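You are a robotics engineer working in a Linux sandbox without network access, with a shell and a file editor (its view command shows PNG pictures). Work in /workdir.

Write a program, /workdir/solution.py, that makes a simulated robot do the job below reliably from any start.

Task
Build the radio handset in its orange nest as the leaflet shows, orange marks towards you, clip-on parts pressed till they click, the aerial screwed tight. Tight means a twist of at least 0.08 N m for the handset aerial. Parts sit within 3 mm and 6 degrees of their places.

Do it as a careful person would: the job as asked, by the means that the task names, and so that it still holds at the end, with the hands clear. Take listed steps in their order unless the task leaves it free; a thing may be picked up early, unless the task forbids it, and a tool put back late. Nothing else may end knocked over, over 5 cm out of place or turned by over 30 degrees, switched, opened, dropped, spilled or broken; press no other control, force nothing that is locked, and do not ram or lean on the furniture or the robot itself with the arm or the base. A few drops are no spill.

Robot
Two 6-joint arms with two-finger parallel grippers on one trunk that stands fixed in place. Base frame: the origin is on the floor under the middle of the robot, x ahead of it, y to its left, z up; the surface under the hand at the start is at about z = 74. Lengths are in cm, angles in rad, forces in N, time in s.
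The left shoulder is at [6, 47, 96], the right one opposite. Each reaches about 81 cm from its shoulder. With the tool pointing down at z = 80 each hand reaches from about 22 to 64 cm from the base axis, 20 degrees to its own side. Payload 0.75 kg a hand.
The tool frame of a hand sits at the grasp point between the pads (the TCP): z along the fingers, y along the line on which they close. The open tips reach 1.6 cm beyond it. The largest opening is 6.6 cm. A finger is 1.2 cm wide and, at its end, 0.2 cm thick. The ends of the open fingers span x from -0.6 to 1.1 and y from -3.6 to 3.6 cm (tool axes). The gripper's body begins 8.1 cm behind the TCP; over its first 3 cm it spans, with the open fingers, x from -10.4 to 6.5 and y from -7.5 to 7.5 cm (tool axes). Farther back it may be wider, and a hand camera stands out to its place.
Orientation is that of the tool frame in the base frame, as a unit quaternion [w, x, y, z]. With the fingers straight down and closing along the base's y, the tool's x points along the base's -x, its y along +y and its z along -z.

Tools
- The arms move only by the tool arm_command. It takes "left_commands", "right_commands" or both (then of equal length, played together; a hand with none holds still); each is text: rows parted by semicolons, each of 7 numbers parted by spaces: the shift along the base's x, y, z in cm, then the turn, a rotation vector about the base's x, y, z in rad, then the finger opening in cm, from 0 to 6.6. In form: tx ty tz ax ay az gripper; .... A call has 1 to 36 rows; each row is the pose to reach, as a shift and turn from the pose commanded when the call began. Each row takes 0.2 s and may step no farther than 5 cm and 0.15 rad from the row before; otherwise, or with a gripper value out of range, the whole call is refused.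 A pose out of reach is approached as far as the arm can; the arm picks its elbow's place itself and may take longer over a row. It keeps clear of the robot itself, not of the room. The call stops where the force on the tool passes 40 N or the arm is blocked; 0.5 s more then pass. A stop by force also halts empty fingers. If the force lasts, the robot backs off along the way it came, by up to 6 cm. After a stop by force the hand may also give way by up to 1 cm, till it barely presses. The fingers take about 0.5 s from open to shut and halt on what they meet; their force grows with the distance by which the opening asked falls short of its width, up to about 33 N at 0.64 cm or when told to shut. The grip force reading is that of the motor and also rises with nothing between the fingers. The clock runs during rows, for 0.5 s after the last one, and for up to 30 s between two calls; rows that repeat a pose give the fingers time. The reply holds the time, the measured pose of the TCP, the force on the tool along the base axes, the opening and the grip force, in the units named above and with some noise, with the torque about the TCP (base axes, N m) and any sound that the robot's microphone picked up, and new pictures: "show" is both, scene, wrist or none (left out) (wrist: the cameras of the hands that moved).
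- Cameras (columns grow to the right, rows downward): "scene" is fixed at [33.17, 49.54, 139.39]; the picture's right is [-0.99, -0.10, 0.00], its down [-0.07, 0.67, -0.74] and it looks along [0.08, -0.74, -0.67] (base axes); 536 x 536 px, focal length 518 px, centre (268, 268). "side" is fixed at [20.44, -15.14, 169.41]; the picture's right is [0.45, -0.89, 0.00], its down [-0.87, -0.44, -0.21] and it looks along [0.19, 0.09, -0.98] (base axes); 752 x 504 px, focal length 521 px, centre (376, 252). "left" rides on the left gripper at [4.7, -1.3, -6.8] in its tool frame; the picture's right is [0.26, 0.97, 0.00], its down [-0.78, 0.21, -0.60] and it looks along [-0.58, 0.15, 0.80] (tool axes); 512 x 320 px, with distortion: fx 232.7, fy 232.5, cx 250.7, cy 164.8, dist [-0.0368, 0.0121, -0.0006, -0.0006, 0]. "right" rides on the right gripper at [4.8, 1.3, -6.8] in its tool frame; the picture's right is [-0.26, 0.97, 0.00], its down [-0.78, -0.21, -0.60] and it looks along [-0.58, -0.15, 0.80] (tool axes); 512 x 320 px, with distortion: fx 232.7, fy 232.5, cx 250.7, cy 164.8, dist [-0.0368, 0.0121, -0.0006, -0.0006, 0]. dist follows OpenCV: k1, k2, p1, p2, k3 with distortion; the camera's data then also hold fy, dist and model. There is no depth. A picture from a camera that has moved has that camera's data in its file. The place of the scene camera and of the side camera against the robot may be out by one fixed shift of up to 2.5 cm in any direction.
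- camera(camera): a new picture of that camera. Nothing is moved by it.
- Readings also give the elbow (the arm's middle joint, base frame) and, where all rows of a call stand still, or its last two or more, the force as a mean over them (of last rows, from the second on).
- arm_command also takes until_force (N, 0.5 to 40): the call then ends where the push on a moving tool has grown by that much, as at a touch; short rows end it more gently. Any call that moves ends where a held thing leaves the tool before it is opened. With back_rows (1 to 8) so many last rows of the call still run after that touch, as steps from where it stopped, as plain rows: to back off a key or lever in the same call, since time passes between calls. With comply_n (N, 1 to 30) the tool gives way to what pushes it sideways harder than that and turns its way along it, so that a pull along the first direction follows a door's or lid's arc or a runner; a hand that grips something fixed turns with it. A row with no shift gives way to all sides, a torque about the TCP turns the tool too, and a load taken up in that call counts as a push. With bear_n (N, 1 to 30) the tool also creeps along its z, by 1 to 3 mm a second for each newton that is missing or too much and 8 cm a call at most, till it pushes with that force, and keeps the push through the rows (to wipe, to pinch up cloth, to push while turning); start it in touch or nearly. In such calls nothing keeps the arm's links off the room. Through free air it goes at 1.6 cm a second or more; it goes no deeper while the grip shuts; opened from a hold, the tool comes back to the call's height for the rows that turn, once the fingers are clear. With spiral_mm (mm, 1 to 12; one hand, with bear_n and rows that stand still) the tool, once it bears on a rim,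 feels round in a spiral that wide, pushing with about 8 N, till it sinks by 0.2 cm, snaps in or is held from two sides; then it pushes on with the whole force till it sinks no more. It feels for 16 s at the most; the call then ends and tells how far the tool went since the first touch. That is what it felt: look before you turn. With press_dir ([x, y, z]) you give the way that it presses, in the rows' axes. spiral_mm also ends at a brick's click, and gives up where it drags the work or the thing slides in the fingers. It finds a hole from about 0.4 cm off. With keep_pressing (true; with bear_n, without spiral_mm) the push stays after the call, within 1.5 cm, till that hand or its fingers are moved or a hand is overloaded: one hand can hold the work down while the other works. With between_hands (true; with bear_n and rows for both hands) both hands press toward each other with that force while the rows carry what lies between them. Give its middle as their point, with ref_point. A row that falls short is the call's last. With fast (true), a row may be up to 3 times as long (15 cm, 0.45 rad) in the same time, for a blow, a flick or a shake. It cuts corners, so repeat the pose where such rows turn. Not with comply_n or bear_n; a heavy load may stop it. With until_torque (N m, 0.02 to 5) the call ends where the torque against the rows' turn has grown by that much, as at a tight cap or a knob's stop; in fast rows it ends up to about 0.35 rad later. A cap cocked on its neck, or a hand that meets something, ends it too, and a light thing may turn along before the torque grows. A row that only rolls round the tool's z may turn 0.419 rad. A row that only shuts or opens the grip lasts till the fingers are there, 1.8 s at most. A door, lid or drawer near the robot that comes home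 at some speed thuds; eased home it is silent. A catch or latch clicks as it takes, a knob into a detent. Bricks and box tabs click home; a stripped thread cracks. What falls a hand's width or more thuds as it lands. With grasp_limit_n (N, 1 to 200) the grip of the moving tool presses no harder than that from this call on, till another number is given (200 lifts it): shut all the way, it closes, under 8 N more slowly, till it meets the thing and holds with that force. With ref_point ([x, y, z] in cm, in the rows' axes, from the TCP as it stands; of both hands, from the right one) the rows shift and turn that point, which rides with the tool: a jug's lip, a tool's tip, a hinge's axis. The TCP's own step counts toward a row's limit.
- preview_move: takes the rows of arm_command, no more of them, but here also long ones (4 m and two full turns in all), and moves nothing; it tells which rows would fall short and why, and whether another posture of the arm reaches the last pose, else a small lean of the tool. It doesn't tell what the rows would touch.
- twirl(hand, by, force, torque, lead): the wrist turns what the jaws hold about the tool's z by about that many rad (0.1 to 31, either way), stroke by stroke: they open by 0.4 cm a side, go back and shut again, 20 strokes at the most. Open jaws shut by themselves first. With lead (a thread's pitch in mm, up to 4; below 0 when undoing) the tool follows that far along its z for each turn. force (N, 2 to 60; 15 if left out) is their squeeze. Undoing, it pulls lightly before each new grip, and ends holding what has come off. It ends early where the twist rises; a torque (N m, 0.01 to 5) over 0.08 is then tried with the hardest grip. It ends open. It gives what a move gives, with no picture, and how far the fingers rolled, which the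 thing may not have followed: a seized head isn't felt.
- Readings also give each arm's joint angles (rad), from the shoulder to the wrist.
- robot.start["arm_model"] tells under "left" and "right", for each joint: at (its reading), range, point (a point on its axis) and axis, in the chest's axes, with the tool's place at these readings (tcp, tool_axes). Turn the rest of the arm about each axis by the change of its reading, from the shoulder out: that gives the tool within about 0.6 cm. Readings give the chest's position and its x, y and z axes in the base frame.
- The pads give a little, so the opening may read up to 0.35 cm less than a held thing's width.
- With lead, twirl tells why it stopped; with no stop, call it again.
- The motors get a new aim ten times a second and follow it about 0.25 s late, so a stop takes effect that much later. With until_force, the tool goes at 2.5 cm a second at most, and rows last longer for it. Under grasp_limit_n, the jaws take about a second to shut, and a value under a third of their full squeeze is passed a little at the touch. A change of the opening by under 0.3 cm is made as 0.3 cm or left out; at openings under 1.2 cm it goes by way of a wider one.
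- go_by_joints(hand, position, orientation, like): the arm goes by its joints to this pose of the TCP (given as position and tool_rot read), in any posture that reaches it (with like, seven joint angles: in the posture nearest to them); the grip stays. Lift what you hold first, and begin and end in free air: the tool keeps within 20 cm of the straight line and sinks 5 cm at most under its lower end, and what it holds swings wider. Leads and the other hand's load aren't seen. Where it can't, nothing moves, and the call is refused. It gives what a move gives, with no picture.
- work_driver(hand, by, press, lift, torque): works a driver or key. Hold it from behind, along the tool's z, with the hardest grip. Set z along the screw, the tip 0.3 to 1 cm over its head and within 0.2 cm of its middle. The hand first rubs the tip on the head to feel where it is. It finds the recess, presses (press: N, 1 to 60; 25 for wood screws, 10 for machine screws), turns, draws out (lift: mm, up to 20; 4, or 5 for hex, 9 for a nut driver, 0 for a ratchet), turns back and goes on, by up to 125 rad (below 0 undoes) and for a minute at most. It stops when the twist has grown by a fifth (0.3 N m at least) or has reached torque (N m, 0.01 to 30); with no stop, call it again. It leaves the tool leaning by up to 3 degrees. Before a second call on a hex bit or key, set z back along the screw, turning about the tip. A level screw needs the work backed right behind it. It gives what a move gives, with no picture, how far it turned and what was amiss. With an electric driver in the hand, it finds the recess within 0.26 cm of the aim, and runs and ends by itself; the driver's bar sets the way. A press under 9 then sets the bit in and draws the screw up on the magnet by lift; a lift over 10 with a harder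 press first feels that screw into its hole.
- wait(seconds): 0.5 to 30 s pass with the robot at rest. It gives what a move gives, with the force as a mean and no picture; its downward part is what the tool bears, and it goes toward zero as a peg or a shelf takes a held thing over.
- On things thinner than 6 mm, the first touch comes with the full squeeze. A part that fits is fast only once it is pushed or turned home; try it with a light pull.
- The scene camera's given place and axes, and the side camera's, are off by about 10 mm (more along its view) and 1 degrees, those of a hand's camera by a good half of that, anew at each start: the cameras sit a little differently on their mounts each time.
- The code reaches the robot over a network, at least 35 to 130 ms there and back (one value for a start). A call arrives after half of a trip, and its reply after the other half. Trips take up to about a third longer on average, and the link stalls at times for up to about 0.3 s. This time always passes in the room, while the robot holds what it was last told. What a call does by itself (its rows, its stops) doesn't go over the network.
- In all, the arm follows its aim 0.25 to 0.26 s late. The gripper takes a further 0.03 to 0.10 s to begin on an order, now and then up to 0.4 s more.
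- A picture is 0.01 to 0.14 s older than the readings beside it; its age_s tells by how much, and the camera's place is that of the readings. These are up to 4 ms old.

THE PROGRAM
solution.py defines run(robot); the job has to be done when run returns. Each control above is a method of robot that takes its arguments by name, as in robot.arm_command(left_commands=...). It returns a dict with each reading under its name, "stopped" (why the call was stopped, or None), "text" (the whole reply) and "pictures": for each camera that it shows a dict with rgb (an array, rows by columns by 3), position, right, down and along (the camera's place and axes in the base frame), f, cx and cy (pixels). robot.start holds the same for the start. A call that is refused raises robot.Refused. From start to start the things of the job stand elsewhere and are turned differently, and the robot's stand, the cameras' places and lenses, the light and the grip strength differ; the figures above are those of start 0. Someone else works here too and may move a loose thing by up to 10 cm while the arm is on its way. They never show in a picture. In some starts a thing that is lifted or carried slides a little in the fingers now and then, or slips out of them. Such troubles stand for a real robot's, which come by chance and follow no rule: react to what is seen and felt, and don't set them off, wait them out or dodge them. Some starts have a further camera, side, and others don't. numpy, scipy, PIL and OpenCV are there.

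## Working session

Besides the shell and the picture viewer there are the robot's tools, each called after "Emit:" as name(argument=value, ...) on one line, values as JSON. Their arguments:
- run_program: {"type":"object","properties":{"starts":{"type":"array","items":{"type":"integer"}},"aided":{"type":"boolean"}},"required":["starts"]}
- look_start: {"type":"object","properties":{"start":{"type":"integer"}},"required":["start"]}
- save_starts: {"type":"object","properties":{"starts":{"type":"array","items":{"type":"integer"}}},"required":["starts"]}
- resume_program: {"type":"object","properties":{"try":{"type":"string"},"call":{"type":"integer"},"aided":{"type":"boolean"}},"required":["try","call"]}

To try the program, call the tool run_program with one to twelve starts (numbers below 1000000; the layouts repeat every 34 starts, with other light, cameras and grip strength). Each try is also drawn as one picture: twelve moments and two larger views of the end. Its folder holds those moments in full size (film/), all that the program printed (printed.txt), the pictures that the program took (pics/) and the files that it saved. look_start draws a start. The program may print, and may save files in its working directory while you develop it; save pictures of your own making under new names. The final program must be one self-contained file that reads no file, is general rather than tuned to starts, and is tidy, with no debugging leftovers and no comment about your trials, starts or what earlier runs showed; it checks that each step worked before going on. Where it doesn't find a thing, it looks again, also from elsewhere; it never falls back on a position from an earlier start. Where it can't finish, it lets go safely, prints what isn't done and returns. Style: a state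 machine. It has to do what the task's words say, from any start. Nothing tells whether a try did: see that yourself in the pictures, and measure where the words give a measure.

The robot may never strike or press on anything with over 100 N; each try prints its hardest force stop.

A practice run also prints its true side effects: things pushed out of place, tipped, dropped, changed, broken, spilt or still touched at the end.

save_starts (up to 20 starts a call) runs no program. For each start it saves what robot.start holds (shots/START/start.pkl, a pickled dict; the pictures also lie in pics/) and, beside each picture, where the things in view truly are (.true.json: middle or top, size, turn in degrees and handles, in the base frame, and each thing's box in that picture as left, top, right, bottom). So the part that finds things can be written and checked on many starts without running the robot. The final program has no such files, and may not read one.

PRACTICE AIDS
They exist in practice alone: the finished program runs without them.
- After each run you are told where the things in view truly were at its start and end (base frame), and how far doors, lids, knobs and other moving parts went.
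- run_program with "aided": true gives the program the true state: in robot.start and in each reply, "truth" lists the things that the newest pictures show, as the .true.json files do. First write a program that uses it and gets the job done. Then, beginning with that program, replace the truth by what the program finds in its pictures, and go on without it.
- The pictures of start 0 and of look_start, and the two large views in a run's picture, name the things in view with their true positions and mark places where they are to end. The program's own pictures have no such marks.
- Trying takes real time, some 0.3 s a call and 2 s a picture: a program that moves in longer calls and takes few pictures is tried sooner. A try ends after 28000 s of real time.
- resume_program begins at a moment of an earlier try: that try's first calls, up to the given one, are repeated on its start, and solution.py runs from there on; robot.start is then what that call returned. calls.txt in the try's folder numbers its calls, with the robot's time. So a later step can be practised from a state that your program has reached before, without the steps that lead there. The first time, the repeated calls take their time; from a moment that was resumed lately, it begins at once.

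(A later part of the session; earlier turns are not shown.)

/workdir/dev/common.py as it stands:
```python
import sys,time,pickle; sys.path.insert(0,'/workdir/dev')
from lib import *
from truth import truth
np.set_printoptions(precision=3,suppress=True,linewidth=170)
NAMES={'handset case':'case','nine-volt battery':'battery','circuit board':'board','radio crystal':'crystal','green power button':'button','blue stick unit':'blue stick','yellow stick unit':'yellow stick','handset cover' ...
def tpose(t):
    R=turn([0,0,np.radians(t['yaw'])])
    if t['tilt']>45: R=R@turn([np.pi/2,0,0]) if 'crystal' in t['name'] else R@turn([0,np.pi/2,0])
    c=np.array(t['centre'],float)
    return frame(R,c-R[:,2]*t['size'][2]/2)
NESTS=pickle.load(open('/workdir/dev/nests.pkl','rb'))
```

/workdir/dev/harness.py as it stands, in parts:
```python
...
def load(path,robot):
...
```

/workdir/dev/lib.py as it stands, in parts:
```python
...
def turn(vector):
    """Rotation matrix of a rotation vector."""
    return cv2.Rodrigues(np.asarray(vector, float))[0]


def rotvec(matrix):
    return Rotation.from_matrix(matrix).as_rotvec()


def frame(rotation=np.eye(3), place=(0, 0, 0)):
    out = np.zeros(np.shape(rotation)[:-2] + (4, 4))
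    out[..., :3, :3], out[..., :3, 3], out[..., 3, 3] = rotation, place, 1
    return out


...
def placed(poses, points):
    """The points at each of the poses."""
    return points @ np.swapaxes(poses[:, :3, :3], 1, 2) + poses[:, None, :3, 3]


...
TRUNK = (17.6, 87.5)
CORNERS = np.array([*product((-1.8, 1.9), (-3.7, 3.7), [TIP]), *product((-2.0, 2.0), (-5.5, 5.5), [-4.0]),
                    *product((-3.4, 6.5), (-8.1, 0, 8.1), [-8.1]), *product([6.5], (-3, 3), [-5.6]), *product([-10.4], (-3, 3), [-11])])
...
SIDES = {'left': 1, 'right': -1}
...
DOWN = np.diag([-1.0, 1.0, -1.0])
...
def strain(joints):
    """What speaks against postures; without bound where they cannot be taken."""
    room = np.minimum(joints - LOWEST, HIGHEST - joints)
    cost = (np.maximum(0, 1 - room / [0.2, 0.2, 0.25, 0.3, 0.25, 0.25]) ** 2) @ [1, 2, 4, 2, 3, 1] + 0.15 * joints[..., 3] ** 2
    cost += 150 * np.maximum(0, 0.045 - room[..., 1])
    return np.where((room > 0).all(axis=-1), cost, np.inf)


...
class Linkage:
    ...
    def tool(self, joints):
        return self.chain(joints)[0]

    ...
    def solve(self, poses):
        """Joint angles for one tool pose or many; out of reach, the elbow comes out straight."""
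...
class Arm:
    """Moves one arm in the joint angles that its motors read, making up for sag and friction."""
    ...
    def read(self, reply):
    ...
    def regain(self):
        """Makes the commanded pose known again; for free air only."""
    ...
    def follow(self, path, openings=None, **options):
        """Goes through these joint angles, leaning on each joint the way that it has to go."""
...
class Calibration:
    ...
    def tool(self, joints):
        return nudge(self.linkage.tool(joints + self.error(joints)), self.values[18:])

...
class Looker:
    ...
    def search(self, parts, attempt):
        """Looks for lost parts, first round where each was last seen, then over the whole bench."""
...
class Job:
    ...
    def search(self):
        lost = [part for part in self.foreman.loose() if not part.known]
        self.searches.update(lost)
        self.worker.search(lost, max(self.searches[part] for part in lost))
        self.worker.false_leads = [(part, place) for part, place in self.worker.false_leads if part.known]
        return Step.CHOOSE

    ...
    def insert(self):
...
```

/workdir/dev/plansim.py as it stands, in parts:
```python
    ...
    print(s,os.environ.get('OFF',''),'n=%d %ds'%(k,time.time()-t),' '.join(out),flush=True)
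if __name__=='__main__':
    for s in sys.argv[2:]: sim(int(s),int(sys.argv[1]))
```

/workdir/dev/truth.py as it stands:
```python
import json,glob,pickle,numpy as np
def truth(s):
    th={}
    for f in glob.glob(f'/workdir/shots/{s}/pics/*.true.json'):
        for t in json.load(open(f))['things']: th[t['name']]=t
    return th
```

View /workdir/tmp/a.png

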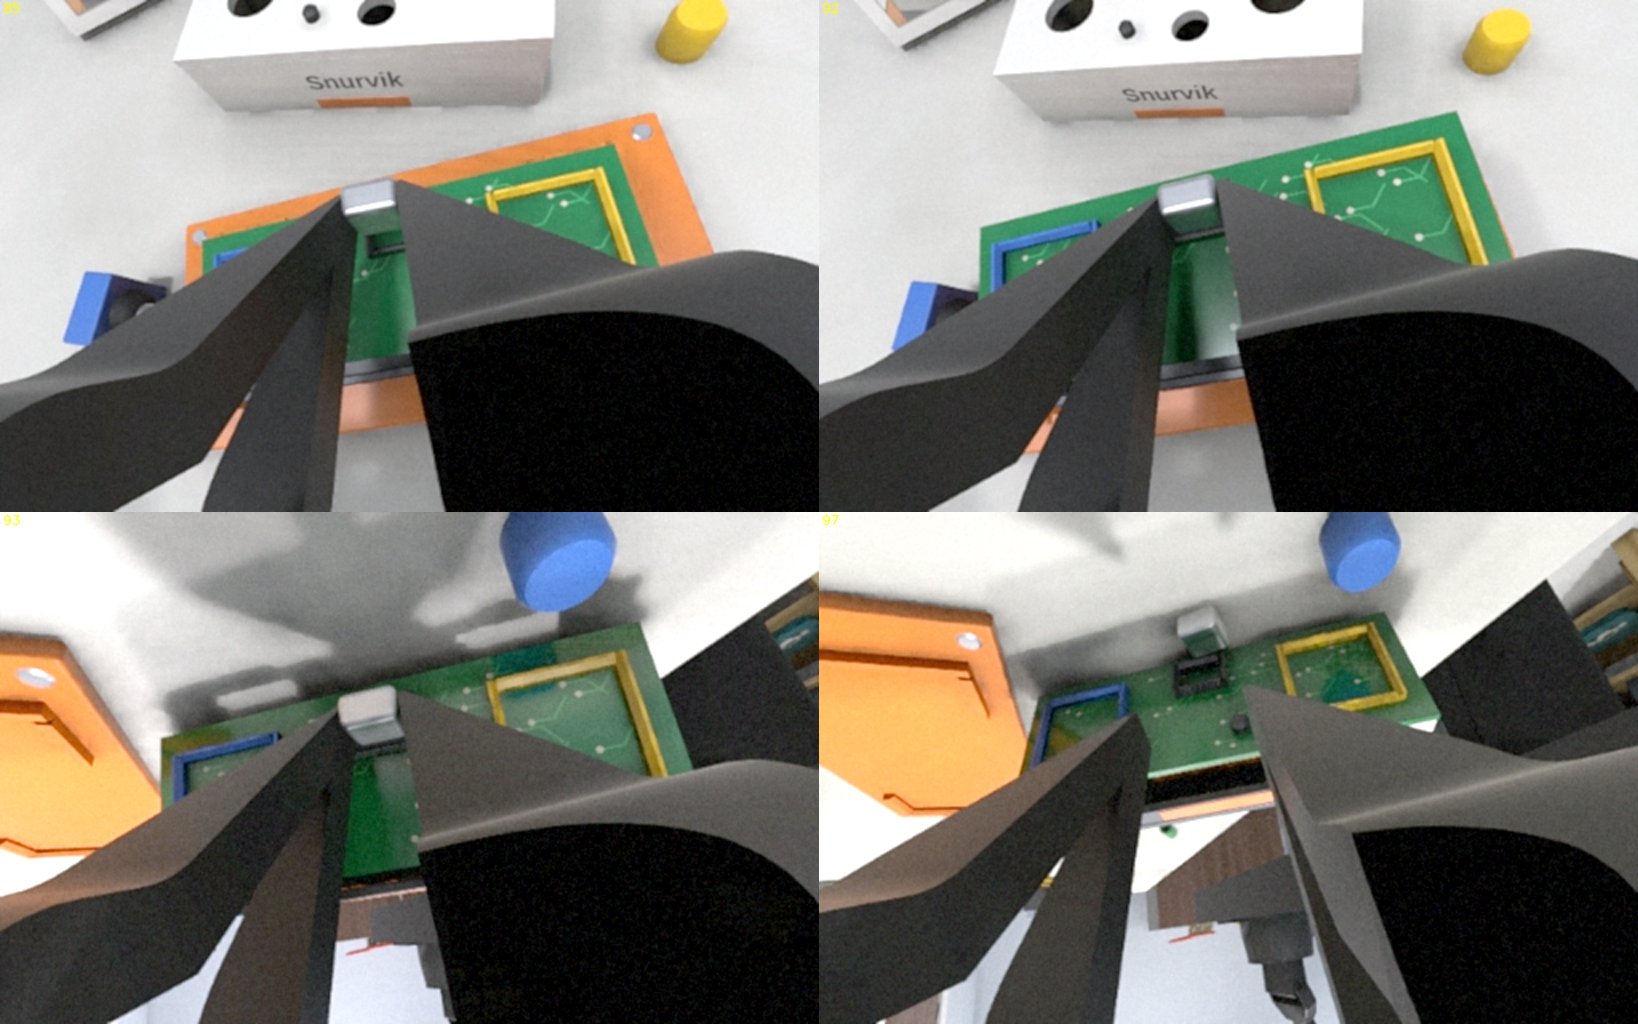

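```bash
cd /workdir; for r in 058_start119 058_start132; do grep -n -B6 -A1 "out of reach" runs/$r/notes.txt | cut -c1-190 | head -60; grep -n -A16 "^# " runs/$r/replies.txt | grep -B18 -A1 "out of reach" | grep "# \|left_pos\|left_joint\|out of reach\|left_tool" | cut -c1-260 | head -40; done
```

```text
185-   see lens:0.99 button:0.76 | [-0.   -0.    0.   -0.02 -0.01 -0.02]
186-   inspect button 0.76 0.88 0.19 [ 3.14  0.    0.02 -0.03 -0.11  2.38]
187-   [v087]
188-== PLAN button call 87 t 358 cpu 151
189-   plan button [('left', 7.2, -53)]
190-== PICK button call 87 t 358 cpu 152
191:>> Setback in PICK: the left arm was stopped: out of reach
192-== RECOVER button call 88 t 364 cpu 152
193-== PLAN button call 89 t 365 cpu 153
194-   plan button [('left', 7.2, -53)]
195-== PICK button call 89 t 365 cpu 153
196:>> Setback in PICK: the left arm was stopped: out of reach
197-== RECOVER button call 90 t 367 cpu 153
198-== PLAN button call 91 t 368 cpu 153
199-   plan button [('left', 7.2, -53)]
200-== PICK button call 91 t 368 cpu 154
201:>> Setback in PICK: the left arm was stopped: out of reach
202-== RECOVER button call 92 t 370 cpu 154
203-== PLAN button call 93 t 371 cpu 154
204-   plan button [('left', 7.2, -53)]
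205-== PICK button call 93 t 371 cpu 155
206:>> Setback in PICK: the left arm was stopped: out of reach
207-== RECOVER button call 94 t 373 cpu 155
--
209-   plan button [('left', 10.2, -53)]
210-== PICK button call 95 t 374 cpu 156
211-   [v096]
212-   see button:0.94 | [-0.   -0.   -0.    0.01 -0.01  0.  ]
213->> Setback in PICK: there is no room to take the button so
214-== RECOVER button call 96 t 377 cpu 157
215:>> Setback in RECOVER: the left arm was stopped: out of reach
216-== RECOVER button call 97 t 378 cpu 157
217-== PLAN button call 99 t 380 cpu 157
218-   plan button [('left', 13.3, -53)]
219-== PICK button call 99 t 380 cpu 164
220:>> Setback in PICK: the left arm was stopped: out of reach
221-== RECOVER button call 100 t 389 cpu 164
1670:# 88 arm_command {'show': 'wrist'} 
1672-left_position: [29.01, 16.87, 80.56]
1673-left_tool_rot: [-0.13, 0.845, 0.433, 0.284]
1678-left_joint angles: [1.194, 0.576, 0.0, 1.785, -0.586, 1.201, -0.667]
1680-left hand out of reach, approached as far as the arm can: row 18 (row 18: the arm would meet the robot's body; short by 0.7 cm and 0.0 rad)
1708:# 90 arm_command {'show': 'wrist'} 
1710-left_position: [29.02, 16.68, 80.28]
1711-left_tool_rot: [-0.129, 0.845, 0.433, 0.285]
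1716-left_joint angles: [1.196, 0.585, 0.0, 1.778, -0.586, 1.199, -0.663]
1718-left hand out of reach, approached as far as the arm can: row 3 (row 3: the arm would meet the robot's body; short by 0.9 cm and 0.0 rad)
1746:# 92 arm_command {'show': 'wrist'} 
1748-left_position: [28.92, 16.92, 80.73]
1749-left_tool_rot: [-0.13, 0.844, 0.434, 0.287]
1754-left_joint angles: [1.197, 0.572, 0.0, 1.787, -0.588, 1.206, -0.661]
1756-left hand out of reach, approached as far as the arm can: row 4 (row 4: the arm would meet the robot's body; short by 1.2 cm and 0.0 rad)
1784:# 94 arm_command {'show': 'wrist'} 
1786-left_position: [28.94, 16.76, 79.89]
1787-left_tool_rot: [-0.128, 0.844, 0.435, 0.287]
1792-left_joint angles: [1.197, 0.593, 0.0, 1.784, -0.59, 1.19, -0.648]
1794-left hand out of reach, approached as far as the arm can: row 3 (row 3: the arm would meet the robot's body; short by 0.4 cm and 0.0 rad)
1841:# 97 arm_command {} 
1843-left_position: [28.88, 16.99, 78.59]
1844-left_tool_rot: [-0.132, 0.845, 0.431, 0.287]
1849-left_joint angles: [1.197, 0.621, 0.0, 1.791, -0.599, 1.166, -0.635]
1851-left hand out of reach, approached as far as the arm can: row 1 (row 1: the arm would meet the robot's body; short by 1.0 cm and 0.0 rad)
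1898:# 100 arm_command {'show': 'wrist'} 
1900-left_position: [28.96, 16.87, 79.97]
1901-left_tool_rot: [-0.13, 0.845, 0.431, 0.287]
1906-left_joint angles: [1.197, 0.59, 0.0, 1.789, -0.593, 1.19, -0.656]
1908-left hand out of reach, approached as far as the arm can: row 5 (row 5: the arm would meet the robot's body; short by 0.4 cm and 0.0 rad)
229-   inspect crystal 0.6 0.43 0.43 [-3.14 -0.05  0.02  0.04 -0.06  1.66]
230-== PLAN crystal call 130 t 467 cpu 159
231-   plan crystal [('left', 8.6, 37), ('left', 7.3, 45)]
232-== PICK crystal call 130 t 467 cpu 174
233-   [v131]
234-   see case:0.75 board:0.63 nest:0.77 button:0.93 cover:0.83 battery:0.68 crystal:0.53 | [-0.    0.    0.01 -0.04 -0.27  0.02]
235:>> Setback in PICK: the left arm was stopped: out of reach
236-== RECOVER crystal call 132 t 492 cpu 176
2513:# 132 arm_command {} 
2515-left_position: [30.21, 15.85, 77.83]
2516-left_tool_rot: [0.431, -0.079, 0.895, 0.081]
2521-left_joint angles: [1.321, 0.634, 0.0, 2.025, -1.203, 1.005, 2.459]
2523-left hand out of reach, approached as far as the arm can: row 2 (row 2: the arm would meet the robot's body; short by 0.7 cm and 0.0 rad)
```

```bash
cd /workdir; cat src/68_look.py; python3 - <<'P'
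import pickle
s=pickle.load(open('/workdir/runs/058_start119/start.pkl','rb'))
for j in s['arm_model']['left']['joints'] if 'joints' in s['arm_model']['left'] else s['arm_model']['left']: print(j)
P
```

```text
# ---------------------------------------------------------------- looking round


class Looker:
    """Moves the hands' cameras to where they see what is needed."""

    # Where the left camera stands to see the nest, and the bearing of the picture's top; the right one mirrors it.
    NEST_VIEWS = (((-3, 5, 29), -np.pi / 2), ((0, 12, 26), 0.0), ((-16, 9, 25), np.pi))

    def __init__(self, robot):
        self.belief = Belief()
        self.scene = Scene(self.belief)
        self.finder = Finder(self.scene)
        self.hands = {side: Hand(robot, side, self.belief) for side in SIDES}
        self.parked, self.false_leads = set(), []
        self.last_view, self.last_share = None, 0.0

    def park(self, side):
        hand = self.hands[side]
        if side not in self.parked:
            if self.scene.nest.known:
                hand.travel(hand.parking, self.scene.relief())
            else:
                hand.swing(hand.joints_for(hand.parking))
            self.parked.add(side)

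    def use(self, side):
        """One hand, with the other out of its way."""
        self.park('right' if side == 'left' else 'left')
        self.parked.discard(side)
        return self.hands[side]

    def see(self, view, body=None):
        """Takes a view in and notes the parts that are missing from it; gives the share of the body's edges that showed."""
        before = body and body.local  # DEV
        shares = self.scene.take_in(view)
        note('   see', ' '.join(f'{other.name}:{share:.2f}' for other, share in shares.items()), '|', gap(before, body.local).round(2) if body else '')
        for part, share in shares.items():
            if share < 0.2 and not part.fitted and part.carrier is self.scene.nest:
                part.doubted = True
        if view.hand.load in shares:
            view.hand.load_shares.append(shares[view.hand.load])
        self.last_view, self.last_share = view, shares.get(body, 0.0)
        return self.last_share

    def calibrate(self, side):
        """Shows the nest to a hand's camera from several sides, seeking it first if need be; gives the views."""
        hand, nest, mirror = self.use(side), self.scene.nest, np.array([1, SIDES[side], 1])
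        guesses, views, seen = cycle([(46, 0), (44, 12), (44, -12), (54, 0), (38, 0)]), [], 0
        for eye, azimuth in 3 * self.NEST_VIEWS:
            place = nest.pose[:3, 3] if nest.known else np.r_[next(guesses), TABLE]
            view = hand.swing(hand.joints_for(hand.aimed(place + mirror * eye, place, azimuth * SIDES[side])), look=True)
            views.append(view)
            seen += self.see(view, nest) > 0.58 if nest.known else self.finder.find_nest(view)
            if seen >= 2 and len(views) >= 3:
                return views
        raise Setback(f'the {side} camera does not find the nest')

    def viewpoints(self, targets, distance):
        """Hands and tool poses for seeing one of the targets, their cameras' poses, and what speaks against each."""
        relief, sides, tools, cameras, costs = self.scene.relief(), [], [], [], []
        for side, hand in self.hands.items():
            poses, cost = hand.viewpoints(targets, distance, relief)
            sides += [side] * len(poses)
            tools.append(poses)
            cameras.append(poses @ hand.calibration.mount)
            costs.append(cost + 0.5 * (side in self.parked))
        return sides, np.vstack(tools), np.vstack(cameras), np.concatenate(costs)

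    def view_from(self, side, tool):
        return self.use(side).travel(tool, self.scene.relief(), WIDEST, look=True)

    def look_over(self, region, distance, views, most=8):
        """The views, with as many new ones as it takes to show the region sharply."""
        points, lack = self.finder.lack(views, region)
        if not len(points):
            return views
        _, spaced = np.unique((points[:, :2] // 9).astype(int), axis=0, return_inverse=True)
        sides, tools, cameras, costs = self.viewpoints([points[spaced.ravel() == k].mean(axis=0) for k in np.unique(spaced)], distance)
        costs[tools[:, 2, 3] < self.scene.level + 11.5 * (not self.scene.named['aerial'].known)] = np.inf
        gains = np.zeros((len(tools), len(points)))
        for side, hand in self.hands.items():
            blank, mine = hand.blank(WIDEST), np.array(sides) == side
            seen = placed(np.linalg.inv(cameras[mine]), points)
            gains[mine] = blank.shows(blank.project(seen), 12) * np.minimum(detail(seen), 0.8)
        chosen = []
        while len(chosen) < most and len(tools):
            worth = np.minimum(gains, lack) @ lack
            best = (worth / (4 + costs)).argmax()
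            if worth[best] < (1.5 if chosen or views else 0):
                break
            chosen.append(best)
            lack = np.maximum(lack - gains[best], 0)
        views = list(views)
        for k in sorted(chosen, key=lambda k: (sides[k] in self.parked, sides[k], tools[k][0, 3])):
            views.append(self.view_from(sides[k], tools[k]))
            self.see(views[-1])
        return views

    def place(self, part, pose):
        """Takes a part to be where it has been sighted, on the table or on other things."""
        pose = part.nearest(pose, part.pose, by_looks=True) if part.known else pose
        if apply(pose, part.shape.hull)[:, 2].min() < self.scene.level + 0.4:
            self.scene.lay(part, pose)
        else:
            self.scene.put(part, self.scene.nest, pose, spreads(pose, np.eye(3), 0.05, 0.25))

    def pick_out(self, views, parts, region, base=0.0):
        """Finds what it can of the parts in the views, the plainest first."""
        for part in sorted(parts, key=lambda part: list(TELLS).index(part.name)):
            left = region.copy()
            for _, place in filter(lambda lead: lead[0] is part, self.false_leads):
                left &= ~self.finder.region(place, 1.5)
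            sighting = Sighting(np.eye(4)) if part.known else self.finder.find(views, part, left, base)
            if not part.known: note('   find', part.name, round(sighting.merit, 2), round(sighting.lead, 2), apply(sighting.pose, part.shape.centre).round(1))
            if sighting.merit > (0.3 if part.faint else 0.42):
                self.place(part, sighting.pose)

    def search_handset(self, part):
        """Looks for a part that may have been left at its seat, or have fallen on to the handset."""
        seat, views = self.scene.seat_of(part), []
        for _ in range(2):
            views.append(self.close_look(self.scene.nest, raised(self.scene.nest.pose, self.scene.deck), views))
            self.see(views[-1])
        sighting = self.finder.compare(views, part, [raised(seat, height) for height in (0, part.entry)])
        note('   at seat', round(sighting.merit, 2))
        if sighting.merit > 0.55:
            self.place(part, sighting.pose)
        self.pick_out(views, [part], self.finder.region(self.scene.nest.middle, 8), self.scene.deck)

    def search(self, parts, attempt):
        """Looks for lost parts, first round where each was last seen, then over the whole bench."""
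        views = []
        for part in parts:
            if part.last_seen is not None and not part.known:
                region = self.finder.region(part.last_seen, 10 + np.ptp(part.shape.hull, axis=0).max() / 2)
                for most in (1, 4):
                    if not part.known:
                        views = self.look_over(region, 22, views, most)
                        self.pick_out(views, [part], region)
                if not part.known and (attempt > 1 or np.linalg.norm((part.last_seen - self.scene.nest.middle)[:2]) < 12):
                    self.search_handset(part)
        if not all(part.known for part in parts):
            views = self.look_over(self.finder.region(), (22, 19, 25)[attempt % 3], views, 14)
            self.pick_out(views, parts, self.finder.region())

    def close_look(self, part, pose, avoid):
        """A view of a part at this pose, from near by and from elsewhere than the views to avoid."""
        middle = apply(pose, part.shape.centre)
        for distance in 12.5 + 0.55 * np.ptp(part.shape.hull, axis=0).max() + np.array([0, 4, 9]):
            sides, tools, cameras, costs = self.viewpoints([middle], distance)
            if len(tools):
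                break
        else:
            raise Setback(f'no camera gets near the {part.name}')
        ways = unit(cameras[:, :3, 3] - middle)
        lying = part.symmetry == ROUND and abs(pose[2, 2]) < 0.5
        costs += 4 * np.maximum(0, 0.6 - np.abs(ways @ pose[:3, 2])) if lying else 4 * np.abs(ways[:, 2] - 0.93)
        for view in avoid:
            costs += 3 * np.exp(8 * (ways @ unit(view.pose[:3, 3] - middle) - 1))
        sight = middle + ways[:, None] * np.linspace(1.5, 9, 12)[:, None]
        costs += 3 * (sight[..., 2] < self.scene.relief(without=[part]).height(sight, 0.6)).any(axis=1)
        blanks = {side: hand.blank(WIDEST) for side, hand in self.hands.items()}
        corners = placed(np.linalg.inv(cameras) @ pose, part.shape.hull)
        costs += [4 * (1 - blanks[side].shows(blanks[side].project(seen), 8).mean()) for side, seen in zip(sides, corners)]
        return self.view_from(sides[costs.argmin()], tools[costs.argmin()])

    def inspect(self, part):
        """Makes sure, from near by, where and how a loose part lies; tells whether it is there."""
        pose, views = part.pose, []
        base = max(0.0, apply(pose, part.shape.hull)[:, 2].min() - self.scene.level)
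        while len(views) < 3:
            views.append(self.close_look(part, pose, views))
            share = self.see(views[-1], part)
            sighting = self.finder.compare(views, part, [part.pose if share > 0.4 else pose])
            if sighting.merit < 0.6 or part.faint:
                found = self.finder.find(views, part, self.finder.region(part.middle, 3 + np.ptp(part.shape.hull, axis=0).max() / 2), base)
                sighting = self.finder.compare(views, part, [found.pose, sighting.pose]) if found.merit else sighting
            note('   inspect', part.name, round(share, 2), round(sighting.merit, 2), round(sighting.lead, 2), gap(pose, sighting.pose).round(2))
            if sighting.merit > 0.45 and sighting.lead > 0.13 and len(views) > part.faint or sighting.merit < 0.2:
                break
        if sighting.merit < 0.4:
            return False
        if share < 0.58 or not part.alike(sighting.pose, part.pose):
            self.place(part, sighting.pose)
            self.scene.take_in(views[-1], part)
        part.sure, part.doubted, part.merit = True, False, sighting.merit
        return True
at
range
point
axis
slides
tcp
tool_axes
```

```bash
cd /workdir; cat > solution.py <<'P'
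import sys; sys.path.insert(0,'/workdir/dev')
from common import *
def run(robot):
    rng=np.random.default_rng(1);out=[]
    for side in SIDES:
        arm=Arm(robot,side);arm.regain()
    for side in SIDES:
        hand=Arm(robot,side);hand.read(robot.wait(seconds=0.5));hand.regain()
        other=Arm(robot,'right' if side=='left' else 'left');other.read(hand.reply);other.regain()
        park=other.linkage.solve(frame(turn(-0.6*SIDES[other.side]*Z)@DOWN,(30,43*SIDES[other.side],101)))
        other.follow(np.linspace(other.joints,park,20))
        here=hand.linkage.solve(frame(turn(-0.6*SIDES[side]*Z)@DOWN,(38,10*SIDES[side],92)))
        hand.follow(np.linspace(hand.joints,here,20))
        origin=hand.linkage.tool(hand.aim);n=0
        while n<110:
            R=turn(rng.uniform(0,6.283)*Z)@turn(rng.uniform(-1.0,1.0)*Y)@DOWN
            y,z=rng.uniform(-12,30)*SIDES[side],rng.uniform(75.5,82)
            poses=np.array([frame(R,(x,y,z)) for x in np.arange(38,20,-0.5)])
            ok=np.isfinite(strain(hand.linkage.solve(poses)))
            if not ok[10:24].all(): continue
            poses=poses[ok]
            text=';'.join(' '.join(f'{v:.4f}' for v in (*(p-origin)[:3,3],*rotvec(p[:3,:3]@origin[:3,:3].T),6.6)) for p in poses)
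            try: r=robot.preview_move(**{side+'_commands':text})
            except robot.Refused as e: out.append((side,poses,'REF '+str(e)));n+=1;continue
            out.append((side,poses,r['text'] if isinstance(r,dict) else str(r)));n+=1
    pickle.dump(out,open('prev.pkl','wb'))
P
```

```text
(no output)
```

Emit:
run_program(starts=[0], aided=true)

```text
start 0: the program ran to its end; ended at 54 s after 232 calls; force stops 0; side effects: none; picture: runs/059_start0/film.png
truly, at the start (base frame, cm): handset case middle [30.7, 0.3, 74.8], turned 110.0 degrees; nine-volt battery middle [33.4, -27.4, 74.8], turned -62.0 degrees; circuit board middle [47.2, 9.4, 74.8], turned -2.0 degrees; radio crystal middle [36.9, -21.5, 74.4], turned -35.0 degrees; green power button middle [49.6, -1.3, 74.6], turned 178.0 degrees; blue stick unit middle [40.7, -6.4, 75.3], turned 171.0 degrees; yellow stick unit middle [32.5, -19.4, 75.3], turned 66.0 degrees; handset cover middle [48.4, -31.8, 76.0], turned -82.0 degrees; handset aerial middle [55.6, -26.6, 78.5], turned -104.0 degrees; red lamp lens middle [32.8, -9.7, 74.7], turned 89.0 degrees; blue thumb cap middle [40.2, -26.5, 74.7], turned 28.0 degrees; yellow thumb cap middle [39.3, -16.6, 74.7], turned -17.0 degrees; new white gear middle [40.2, 25.5, 75.1], turned -90.0 degrees; green gear middle [47.2, 35.9, 76.2], turned -90.0 degrees
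truly, at the end (base frame, cm): handset case middle [30.7, 0.3, 74.8], turned 110.0 degrees; nine-volt battery middle [33.4, -27.4, 74.8], turned -62.0 degrees; circuit board middle [47.2, 9.4, 74.8], turned -2.0 degrees; radio crystal middle [36.9, -21.5, 74.4], turned -35.0 degrees; green power button middle [49.6, -1.3, 74.6], turned 178.0 degrees; blue stick unit middle [40.7, -6.4, 75.3], turned 171.0 degrees; yellow stick unit middle [32.5, -19.4, 75.3], turned 66.0 degrees; handset cover middle [48.4, -31.8, 76.0], turned -82.0 degrees; handset aerial middle [55.6, -26.6, 78.5], turned -104.0 degrees; red lamp lens middle [32.8, -9.7, 74.7], turned 89.0 degrees; blue thumb cap middle [40.2, -26.5, 74.7], turned 28.0 degrees; yellow thumb cap middle [39.3, -16.6, 74.7], turned -17.0 degrees; red thumb nut middle [47.2, 42.0, 80.3], turned -90.0 degrees; clear bridge middle [47.2, 42.0, 79.1], turned -90.0 degrees; blue gear middle [47.2, 42.0, 76.8], turned -90.0 degrees; gearbox case middle [47.2, 42.0, 77.6], turned -90.0 degrees
```

```bash
cd /workdir; python3 - <<'P'
import pickle
o=pickle.load(open('/workdir/runs/059_start0/prev.pkl','rb'))
print(len(o))
for s,p,t in o[:8]: print(s,len(p),t[:500].replace('\n',' | '),'\n')
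P
```

```text
220
left 36 left hand would fall short: row 10, 11, 12, 13, 14, 15, 16, 17, 18, 19, 20, 21, 22, 23, 24, 25, 26, 27, 28, 29, 30, 31, 32, 33, 34, 35, 36 (row 10: the arm would meet the robot's body; short by 0.6 cm and 0.0 rad; no clear posture reaches the last pose from here) 

left 26 every row is in reach 

left 36 every row is in reach 

left 32 left hand would fall short: row 25, 26, 27, 28, 29, 30, 31, 32 (row 25: the arm would meet the robot's body; short by 0.7 cm and 0.0 rad; no clear posture reaches the last pose from here) 

left 36 left hand would fall short: row 32, 33, 34, 35, 36 (row 32: the arm would meet the robot's body; short by 0.6 cm and 0.0 rad; no clear posture reaches the last pose from here) 

left 36 every row is in reach 

left 36 left hand would fall short: row 35, 36 (row 35: the arm would meet the robot's body; short by 0.8 cm and 0.0 rad; no clear posture reaches the last pose from here) 

left 36 left hand would fall short: row 29, 30, 31, 32, 33, 34, 35, 36 (row 29: the arm would meet the robot's body; short by 0.5 cm and 0.0 rad; no clear posture reaches the last pose from here) 
```

```bash
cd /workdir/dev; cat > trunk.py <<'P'
from common import *
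import re
o=pickle.load(open('/workdir/runs/059_start0/prev.pkl','rb'))
data=[]
for s,p,t in o:
    m=re.search(r"\(row (\d+): the arm would meet the robot's body",t)
    if 'every row' in t: data.append((s,p,len(p)))
    elif m: data.append((s,p,int(m.group(1))-1))
    else: print('other',t[:200])
def firsts(C,T):
    out=[]
    for s,p,k in data:
        c=placed(p,C);hit=((c[...,0]<T[0])&(c[...,2]<T[1])).any(axis=1)
        out.append(hit.argmax() if hit.any() else len(p))
    return np.array(out)
K=np.array([k for *_,k in data])
def report(C,T,verbose=False):
    d=(firsts(C,T)-K)/2
    hit=np.array([k<len(p) for s,p,k in data])
    print('late>0.5',(d>0.5).sum(),'late>1.5',(d>1.5).sum(),'early>1',(d<-1).sum(),'early>2.5',(d<-2.5).sum(),'n',len(d),hit.sum())
    if verbose:
        for (s,p,k),e in sorted(zip(data,d),key=lambda a:-a[1]):
            if abs(e)>1.0:
                P=p[min(k,len(p)-1)];print(s,e,P[:3,3].round(1),'z',P[:3,2].round(2),'x',P[:3,0].round(2),'hit',k<len(p))
if __name__=='__main__': report(CORNERS,TRUNK,True)
P
OPENBLAS_NUM_THREADS=1 python3 trunk.py
```

```text
other left hand would fall short: row 1, 2, 3, 4, 5, 6, 7, 8, 9, 10, 11, 12, 13, 14, 15, 16, 17, 18, 19, 20, 21, 22, 23, 24, 25, 26, 27, 28, 29, 30, 31, 32, 33, 34, 35 (row 1: joint 4 at its end (1 is at th
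other left hand would fall short: row 1, 2, 3, 4, 5, 6, 7, 8, 9, 10, 11, 12, 13, 14, 15, 16, 17, 18, 19, 20, 21, 22, 23, 24, 25, 26, 27, 28, 29, 30, 31, 32, 33, 34, 35, 36 (row 1: joint 6 at its end (1 is a
other left hand would fall short: row 1, 2, 3, 4, 5, 6, 7, 8, 9, 10, 11, 12, 13, 14, 15, 16, 17, 18, 19, 20, 21, 22, 23, 24, 25, 26, 27, 28, 29, 30, 31, 32, 33, 34, 35 (row 1: joint 6 at its end (1 is at th
other left hand would fall short: row 1, 2, 3, 4, 5, 6, 7, 8, 9, 10, 11, 12, 13, 14, 15, 16, 17, 18, 19, 20, 21, 22, 23, 24, 25, 26, 27, 28, 29, 30 (row 1: joint 6 at its end (1 is at the shoulder); short b
other left hand would fall short: row 1, 2, 3, 4, 5, 6, 7, 8, 9, 10, 11, 12, 13, 14, 15, 16, 17, 18, 19, 20, 21, 22, 23, 24, 25, 26, 27, 28, 29, 30, 31, 32, 33, 34, 35, 36 (row 1: joint 4 at its end (1 is a
other right hand would fall short: row 1, 2, 3, 4, 5, 6, 7, 8, 9, 10, 11, 12, 13, 14, 15, 16, 17, 18, 19, 20, 21, 22, 23, 24, 25, 26, 27, 28, 29, 30, 31, 32, 33, 34, 35, 36 (row 1: joint 6 at its end (1 is 
other right hand would fall short: row 1, 2, 3, 4, 5, 6, 7, 8, 9, 10, 11, 12, 13, 14, 15, 16, 17, 18, 19, 20, 21, 22, 23, 24, 25, 26, 27, 28, 29, 30, 31, 32, 33, 34, 35, 36 (row 1: joint 6 at its end (1 is 
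other right hand would fall short: row 1, 17, 18, 19, 20, 21, 22, 23, 24, 25, 26, 27, 28 (row 1: the arm can't take that pose from this posture; short by 4.1 cm and 0.122 rad; no clear posture reaches the l
late>0.5 10 late>1.5 1 early>1 86 early>2.5 47 n 212 178
right 4.0 [33.  -6.3 77.3] z [ 0.82 -0.15 -0.55] x [-0.54  0.1  -0.83] hit True
right 1.5 [ 34.  -17.4  75.9] z [ 0.82 -0.16 -0.55] x [ 0.54 -0.11  0.83] hit True
left -1.5 [20.5 10.7 77.3] z [-0.42  0.1  -0.9 ] x [-0.87  0.22  0.43] hit False
left -1.5 [27.  22.7 81.3] z [ 0.34  0.66 -0.67] x [0.31 0.59 0.74] hit True
left -1.5 [22.  20.3 76.9] z [-0.26 -0.41 -0.87] x [ 0.47  0.74 -0.49] hit True
left -1.5 [21.5  4.  80.2] z [-0.21 -0.16 -0.96] x [-0.76 -0.6   0.26] hit True
left -1.5 [20.5  8.1 79. ] z [ 0.04 -0.   -1.  ] x [ 1.   -0.04  0.04] hit False
left -1.5 [22.  -0.3 81.4] z [-0.12 -0.51 -0.85] x [-0.19 -0.83  0.53] hit True
left -1.5 [28.5 25.3 81.4] z [ 0.4   0.41 -0.82] x [0.58 0.59 0.57] hit True
left -1.5 [22.5  1.7 81.6] z [-0.09 -0.67 -0.74] x [ 0.1   0.73 -0.67] hit True
right -1.5 [26.  -2.6 76. ] z [ 0.09  0.62 -0.78] x [-0.12 -0.77 -0.62] hit False
right -1.5 [23.  -8.  77.4] z [-0.21  0.81 -0.54] x [-0.14  0.52  0.84] hit True
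right -1.5 [28.  10.1 81.1] z [ 0.78  0.18 -0.6 ] x [-0.58 -0.13 -0.8 ] hit True
right -1.5 [22.  -7.6 81.3] z [-0.14 -0.53 -0.83] x [-0.21 -0.81  0.55] hit True
left -2.0 [21.   9.7 76.3] z [-0.43 -0.68 -0.59] x [-0.31 -0.5   0.81] hit True
left -2.0 [23. -4. 76.] z [-0.2  -0.53 -0.82] x [-0.3  -0.77  0.57] hit True
left -2.0 [22.5  4.  78.8] z [-0.15 -0.18 -0.97] x [ 0.61  0.75 -0.24] hit True
left -2.0 [27.  16.3 79.2] z [ 0.57  0.12 -0.81] x [-0.79 -0.17 -0.59] hit True
left -2.0 [23.5 -6.4 78. ] z [ 0.01 -0.32 -0.95] x [-0.02  0.95 -0.32] hit True
left -2.0 [23.  21.9 80.9] z [-0.02 -0.68 -0.73] x [ 0.02  0.73 -0.68] hit True
right -2.0 [ 22.5 -21.3  77.6] z [-0.18  0.31 -0.94] x [ 0.47 -0.81 -0.35] hit True
right -2.0 [27.5 -9.8 77.1] z [ 0.68  0.18 -0.71] x [-0.68 -0.18 -0.71] hit True
right -2.0 [ 26.5 -29.3  78.9] z [ 0.12  0.34 -0.93] x [-0.32 -0.88 -0.36] hit False
right -2.0 [ 23.  -29.4  81.4] z [-0.01  0.52 -0.86] x [ 0.02 -0.85 -0.52] hit True
right -2.0 [ 27.  -11.4  78.3] z [ 0.49  0.15 -0.86] x [-0.82 -0.25 -0.51] hit True
right -2.0 [23.  -2.1 78.7] z [-0.14  0.43 -0.89] x [ 0.28 -0.84 -0.45] hit True
left -2.5 [25.5 10.8 76.8] z [ 0.11 -0.29 -0.95] x [-0.35  0.88 -0.31] hit True
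left -2.5 [23.5 11.4 78.7] z [ 0.02 -0.1  -0.99] x [ 0.17 -0.98  0.1 ] hit True
left -2.5 [23.5 28.5 80.5] z [ 0.04 -0.41 -0.91] x [ 0.08 -0.91  0.42] hit True
left -2.5 [23.5 21.1 78.8] z [ 0.03  0.15 -0.99] x [0.19 0.97 0.15] hit True
left -2.5 [23.5 21.1 77.8] z [-0.   -0.03 -1.  ] x [ 0.15  0.99 -0.03] hit True
right -2.5 [ 24.5 -20.3  81.7] z [ 0.07  0.8  -0.6 ] x [-0.05 -0.6  -0.8 ] hit False
right -2.5 [23.  -6.3 80.7] z [-0.01  0.7  -0.71] x [ 0.01 -0.71 -0.7 ] hit True
right -2.5 [27.  -1.2 80.2] z [ 0.71 -0.2  -0.67] x [-0.65  0.18 -0.74] hit True
right -2.5 [23.  -0.5 78. ] z [-0.02 -0.26 -0.97] x [ 0.07  0.96 -0.26] hit True
right -2.5 [23.   4.2 80.9] z [-0.    0.4  -0.92] x [-0.    0.92  0.4 ] hit True
right -2.5 [25.5 -2.3 76.2] z [ 0.1  -0.31 -0.94] x [-0.3   0.9  -0.33] hit True
right -2.5 [ 24.  -27.7  79.9] z [ 0.09 -0.7  -0.71] x [-0.09  0.7  -0.7 ] hit True
right -2.5 [ 21.5 -13.4  76.9] z [-0.38 -0.43 -0.82] x [-0.55 -0.61  0.57] hit True
right -2.5 [ 23.  -11.5  79.9] z [-0.01  0.28 -0.96] x [-0.02  0.96  0.28] hit True
right -2.5 [22.5 -3.8 78.6] z [ 0.03 -0.02 -1.  ] x [ 0.85 -0.53  0.04] hit True
left -3.0 [22.5  8.4 81.9] z [ 0.   -0.43 -0.91] x [-0.    0.91 -0.43] hit True
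left -3.0 [22.   7.3 75.9] z [-0.06 -0.01 -1.  ] x [-0.97 -0.25  0.06] hit True
left -3.0 [26.5 -3.9 79. ] z [ 0.58  0.17 -0.8 ] x [-0.76 -0.23 -0.61] hit True
left -3.0 [27.  -0.6 79.2] z [ 0.68  0.31 -0.67] x [-0.61 -0.28 -0.74] hit True
left -3.0 [22.5  4.  79.9] z [ 0.24 -0.1  -0.97] x [ 0.9  -0.36  0.26] hit True
left -3.0 [27.5  3.8 78.5] z [ 0.59 -0.41 -0.69] x [-0.57  0.39 -0.72] hit True
left -3.0 [24.  26.1 80.4] z [ 0.11  0.72 -0.69] x [-0.1  -0.68 -0.73] hit True
right -3.0 [ 24.5 -19.8  81.5] z [ 0.19  0.67 -0.72] x [0.2  0.69 0.7 ] hit True
right -3.0 [ 23.5 -23.9  81.1] z [ 0.1  -0.45 -0.89] x [ 0.2  -0.86  0.46] hit True
right -3.0 [ 25.  -24.3  77.5] z [ 0.23  0.1  -0.97] x [-0.89 -0.37 -0.25] hit True
right -3.0 [24.   1.4 79.1] z [ 0.09 -0.19 -0.98] x [ 0.43 -0.88  0.21] hit True
right -3.0 [23.5 -7.9 79.2] z [ 0.05 -0.41 -0.91] x [-0.11  0.9  -0.41] hit True
right -3.0 [ 27.  -24.4  81.8] z [ 0.76 -0.31 -0.57] x [-0.53  0.22 -0.82] hit True
right -3.0 [23.  -5.3 80.3] z [ 0.27  0.14 -0.95] x [0.84 0.45 0.3 ] hit True
left -3.5 [22.  -0.4 76.4] z [-0.26 -0.33 -0.91] x [-0.56 -0.71  0.42] hit True
left -3.5 [23.  -3.7 77.1] z [-0.11 -0.23 -0.97] x [-0.42 -0.87  0.25] hit True
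left -3.5 [24.  10.8 78.3] z [ 0.08  0.28 -0.96] x [-0.27 -0.92 -0.29] hit True
left -3.5 [23.5  4.2 79.5] z [ 0.01  0.04 -1.  ] x [-0.32 -0.94 -0.05] hit True
left -3.5 [24.  -0.5 77.4] z [ 0.03 -0.06 -1.  ] x [-0.39  0.92 -0.07] hit True
left -3.5 [26.5 -7.6 78.1] z [ 0.39 -0.42 -0.82] x [-0.56  0.6  -0.57] hit True
right -3.5 [ 23.  -22.4  76.8] z [-0.12 -0.15 -0.98] x [-0.62 -0.76  0.19] hit True
right -3.5 [ 22.5 -12.3  82. ] z [ 0.02  0.33 -0.94] x [-0.06 -0.94 -0.33] hit True
right -3.5 [24.  -7.4 80.7] z [ 0.11  0.37 -0.92] x [-0.26 -0.89 -0.38] hit True
right -3.5 [ 20.5 -12.1  79.4] z [-0.02 -0.01 -1.  ] x [-0.97 -0.24  0.03] hit True
left -4.0 [25.  -3.  79.7] z [ 0.22 -0.36 -0.91] x [-0.46  0.78 -0.42] hit True
left -4.0 [24.5 12.8 75.7] z [ 0.12 -0.09 -0.99] x [-0.78  0.61 -0.15] hit True
left -4.0 [23.  -8.8 81.8] z [ 0.1  -0.47 -0.88] x [-0.18  0.86 -0.48] hit True
left -4.0 [24.  -0.1 80.9] z [ 0.15 -0.42 -0.89] x [-0.3   0.84 -0.45] hit True
left -4.0 [23.  12.1 76.4] z [-0.07 -0.08 -0.99] x [-0.65 -0.75  0.11] hit True
left -4.0 [24.5 -0.9 75.6] z [ 0.12 -0.1  -0.99] x [-0.77  0.62 -0.16] hit True
right -4.0 [ 25.  -21.6  79.7] z [ 0.22 -0.45 -0.86] x [-0.37  0.78 -0.5 ] hit True
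right -4.0 [ 20.5 -18.5  80.4] z [-0.02 -0.   -1.  ] x [-1.   -0.03  0.02] hit False
right -4.0 [ 24.5 -25.1  81.6] z [ 0.14  0.43 -0.89] x [-0.27 -0.85 -0.46] hit False
right -4.0 [21.5  3.9 77.8] z [-0.19  0.12 -0.97] x [-0.82  0.52  0.23] hit True
left -4.5 [24.  -3.5 77.2] z [ 0.13  0.14 -0.98] x [-0.65 -0.73 -0.19] hit True
left -4.5 [22.5 -3.1 76.4] z [ 0.02  0.01 -1.  ] x [-0.88 -0.47 -0.02] hit True
left -4.5 [20.5 28.8 77.4] z [ 0.01  0.   -1.  ] x [-0.99 -0.1  -0.01] hit True
right -4.5 [23.5 -3.  79. ] z [ 0.02  0.02 -1.  ] x [-0.67 -0.74 -0.03] hit True
right -4.5 [ 20.5 -12.7  81.3] z [ 0.05  0.   -1.  ] x [-1.   -0.06 -0.05] hit False
left -5.0 [23.  -2.3 81. ] z [ 0.08  0.2  -0.98] x [-0.37 -0.9  -0.21] hit True
left -5.5 [23.5 -1.3 80.3] z [ 0.32  0.18 -0.93] x [-0.8  -0.47 -0.37] hit True
right -5.5 [22.  -0.1 80.2] z [ 0.26 -0.07 -0.96] x [-0.93  0.26 -0.27] hit True
left -6.0 [24.  13.7 81.5] z [ 0.38  0.37 -0.85] x [0.61 0.6  0.53] hit True
left -6.0 [24.  -5.  81.5] z [ 0.33 -0.42 -0.85] x [-0.52  0.67 -0.53] hit True
right -6.0 [23.  -8.1 81.5] z [ 0.53 -0.17 -0.83] x [-0.79  0.25 -0.55] hit True
left -6.5 [24.   1.8 79.4] z [ 0.31 -0.19 -0.93] x [ 0.8  -0.48  0.36] hit True
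right -8.0 [21.5  3.  77.6] z [ 0.13  0.02 -0.99] x [0.98 0.17 0.13] hit True
```

```bash
cd /workdir/dev; cat > trunk2.py <<'P'
from trunk import *
from scipy.optimize import least_squares
R=np.array([p[0,:3,:3] for s,p,k in data]);ZZ=np.array([p[0,2,3] for s,p,k in data])
HIT=np.array([k<len(p) for s,p,k in data]);XL=np.array([p[min(k,len(p)-1),0,3]+0.25*(k<len(p)) for s,p,k in data])
def spheres(v):
    f,k,r,c,b,w,w2=v[2:6],v[6:10],v[10:14],v[14:17],v[17:20],v[20:23],v[23:26]
    S=[(f[0],s*f[1],f[2],f[3]) for s in(-1,1)]+[(k[0],s*k[1],k[2],k[3]) for s in(-1,1)]+[(r[0],s*r[1],r[2],r[3]) for s in(-1,1)]
    return np.array(S+[(q[0],0,q[1],q[2]) for q in(c,b,w,w2)])
def limit(v,R=R,ZZ=ZZ):
    S=spheres(v);c=np.einsum('nij,kj->nki',R,S[:,:3]);dz=np.maximum(0,ZZ[:,None]+c[...,2]-v[1]);r=S[:,3]
    x=v[0]-c[...,0]+np.where(dz<r,np.sqrt(np.maximum(r*r-dz*dz,0)),-6*(dz-r))
    return x.max(axis=1),x.argmax(axis=1)
v0=np.array([15,84, 0,3,0,3, 0,4,-4,3, 0,6,-9,4, 4.5,-7.5,4, -8,-10.5,4, 0,-14,5, 0,-20,5.])
def res(v):
    d=limit(v)[0]-XL
    return np.r_[np.where(HIT,d,np.maximum(d,0)),0.08*(v-v0)]
rng=np.random.default_rng(0);best=None
for i in range(40):
    s=least_squares(res,v0+rng.normal(0,1.2,len(v0)),loss='soft_l1',f_scale=0.5)
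    if best is None or s.cost<best.cost: best=s
v=best.x;print(best.cost,v[:2].round(1));print(spheres(v).round(1));d=res(v)[:len(XL)];print(d.std(),np.sort(d)[:8].round(1),np.sort(d)[-8:].round(1),np.bincount(limit(v)[1][HIT]))
for P,q in(((29.01,16.87,80.56),(-0.13,0.845,0.433,0.284)),((28.88,16.99,78.59),(-0.13,0.845,0.433,0.284)),((30.21,15.85,77.83),(0.431,-0.079,0.895,0.081))):
    for up in(0,1): print(P,limit(v,Rotation.from_quat(np.roll(q,-1)).as_matrix()[None],np.array([P[2]+up])))
P
OPENBLAS_NUM_THREADS=1 python3 trunk2.py | grep -v ^other
```

```text
6.408173386171024 [18.3 83.3]
[[  0.3  -2.5  -1.4   1.9]
 [  0.3   2.5  -1.4   1.9]
 [  0.1  -3.1  -4.2   2.4]
 [  0.1   3.1  -4.2   2.4]
 [ -0.3  -4.3  -8.2   2.7]
 [ -0.3   4.3  -8.2   2.7]
 [  5.6   0.   -7.6   0.3]
 [ -8.    0.  -10.8   2.6]
 [ -0.4   0.  -14.2   4.1]
 [  0.7   0.  -19.8   4.1]]
0.26707169828052163 [-0.9 -0.7 -0.6 -0.5 -0.5 -0.5 -0.5 -0.4] [0.5 0.5 0.5 0.6 0.6 0.7 0.8 1.1] [19 14 32 34 21 19 11 25  3]
(29.01, 16.87, 80.56) (array([28.318]), array([7]))
(29.01, 16.87, 80.56) (array([27.447]), array([7]))
(28.88, 16.99, 78.59) (array([28.588]), array([7]))
(28.88, 16.99, 78.59) (array([28.581]), array([7]))
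(30.21, 15.85, 77.83) (array([31.]), array([8]))
(30.21, 15.85, 77.83) (array([27.765]), array([5]))
```

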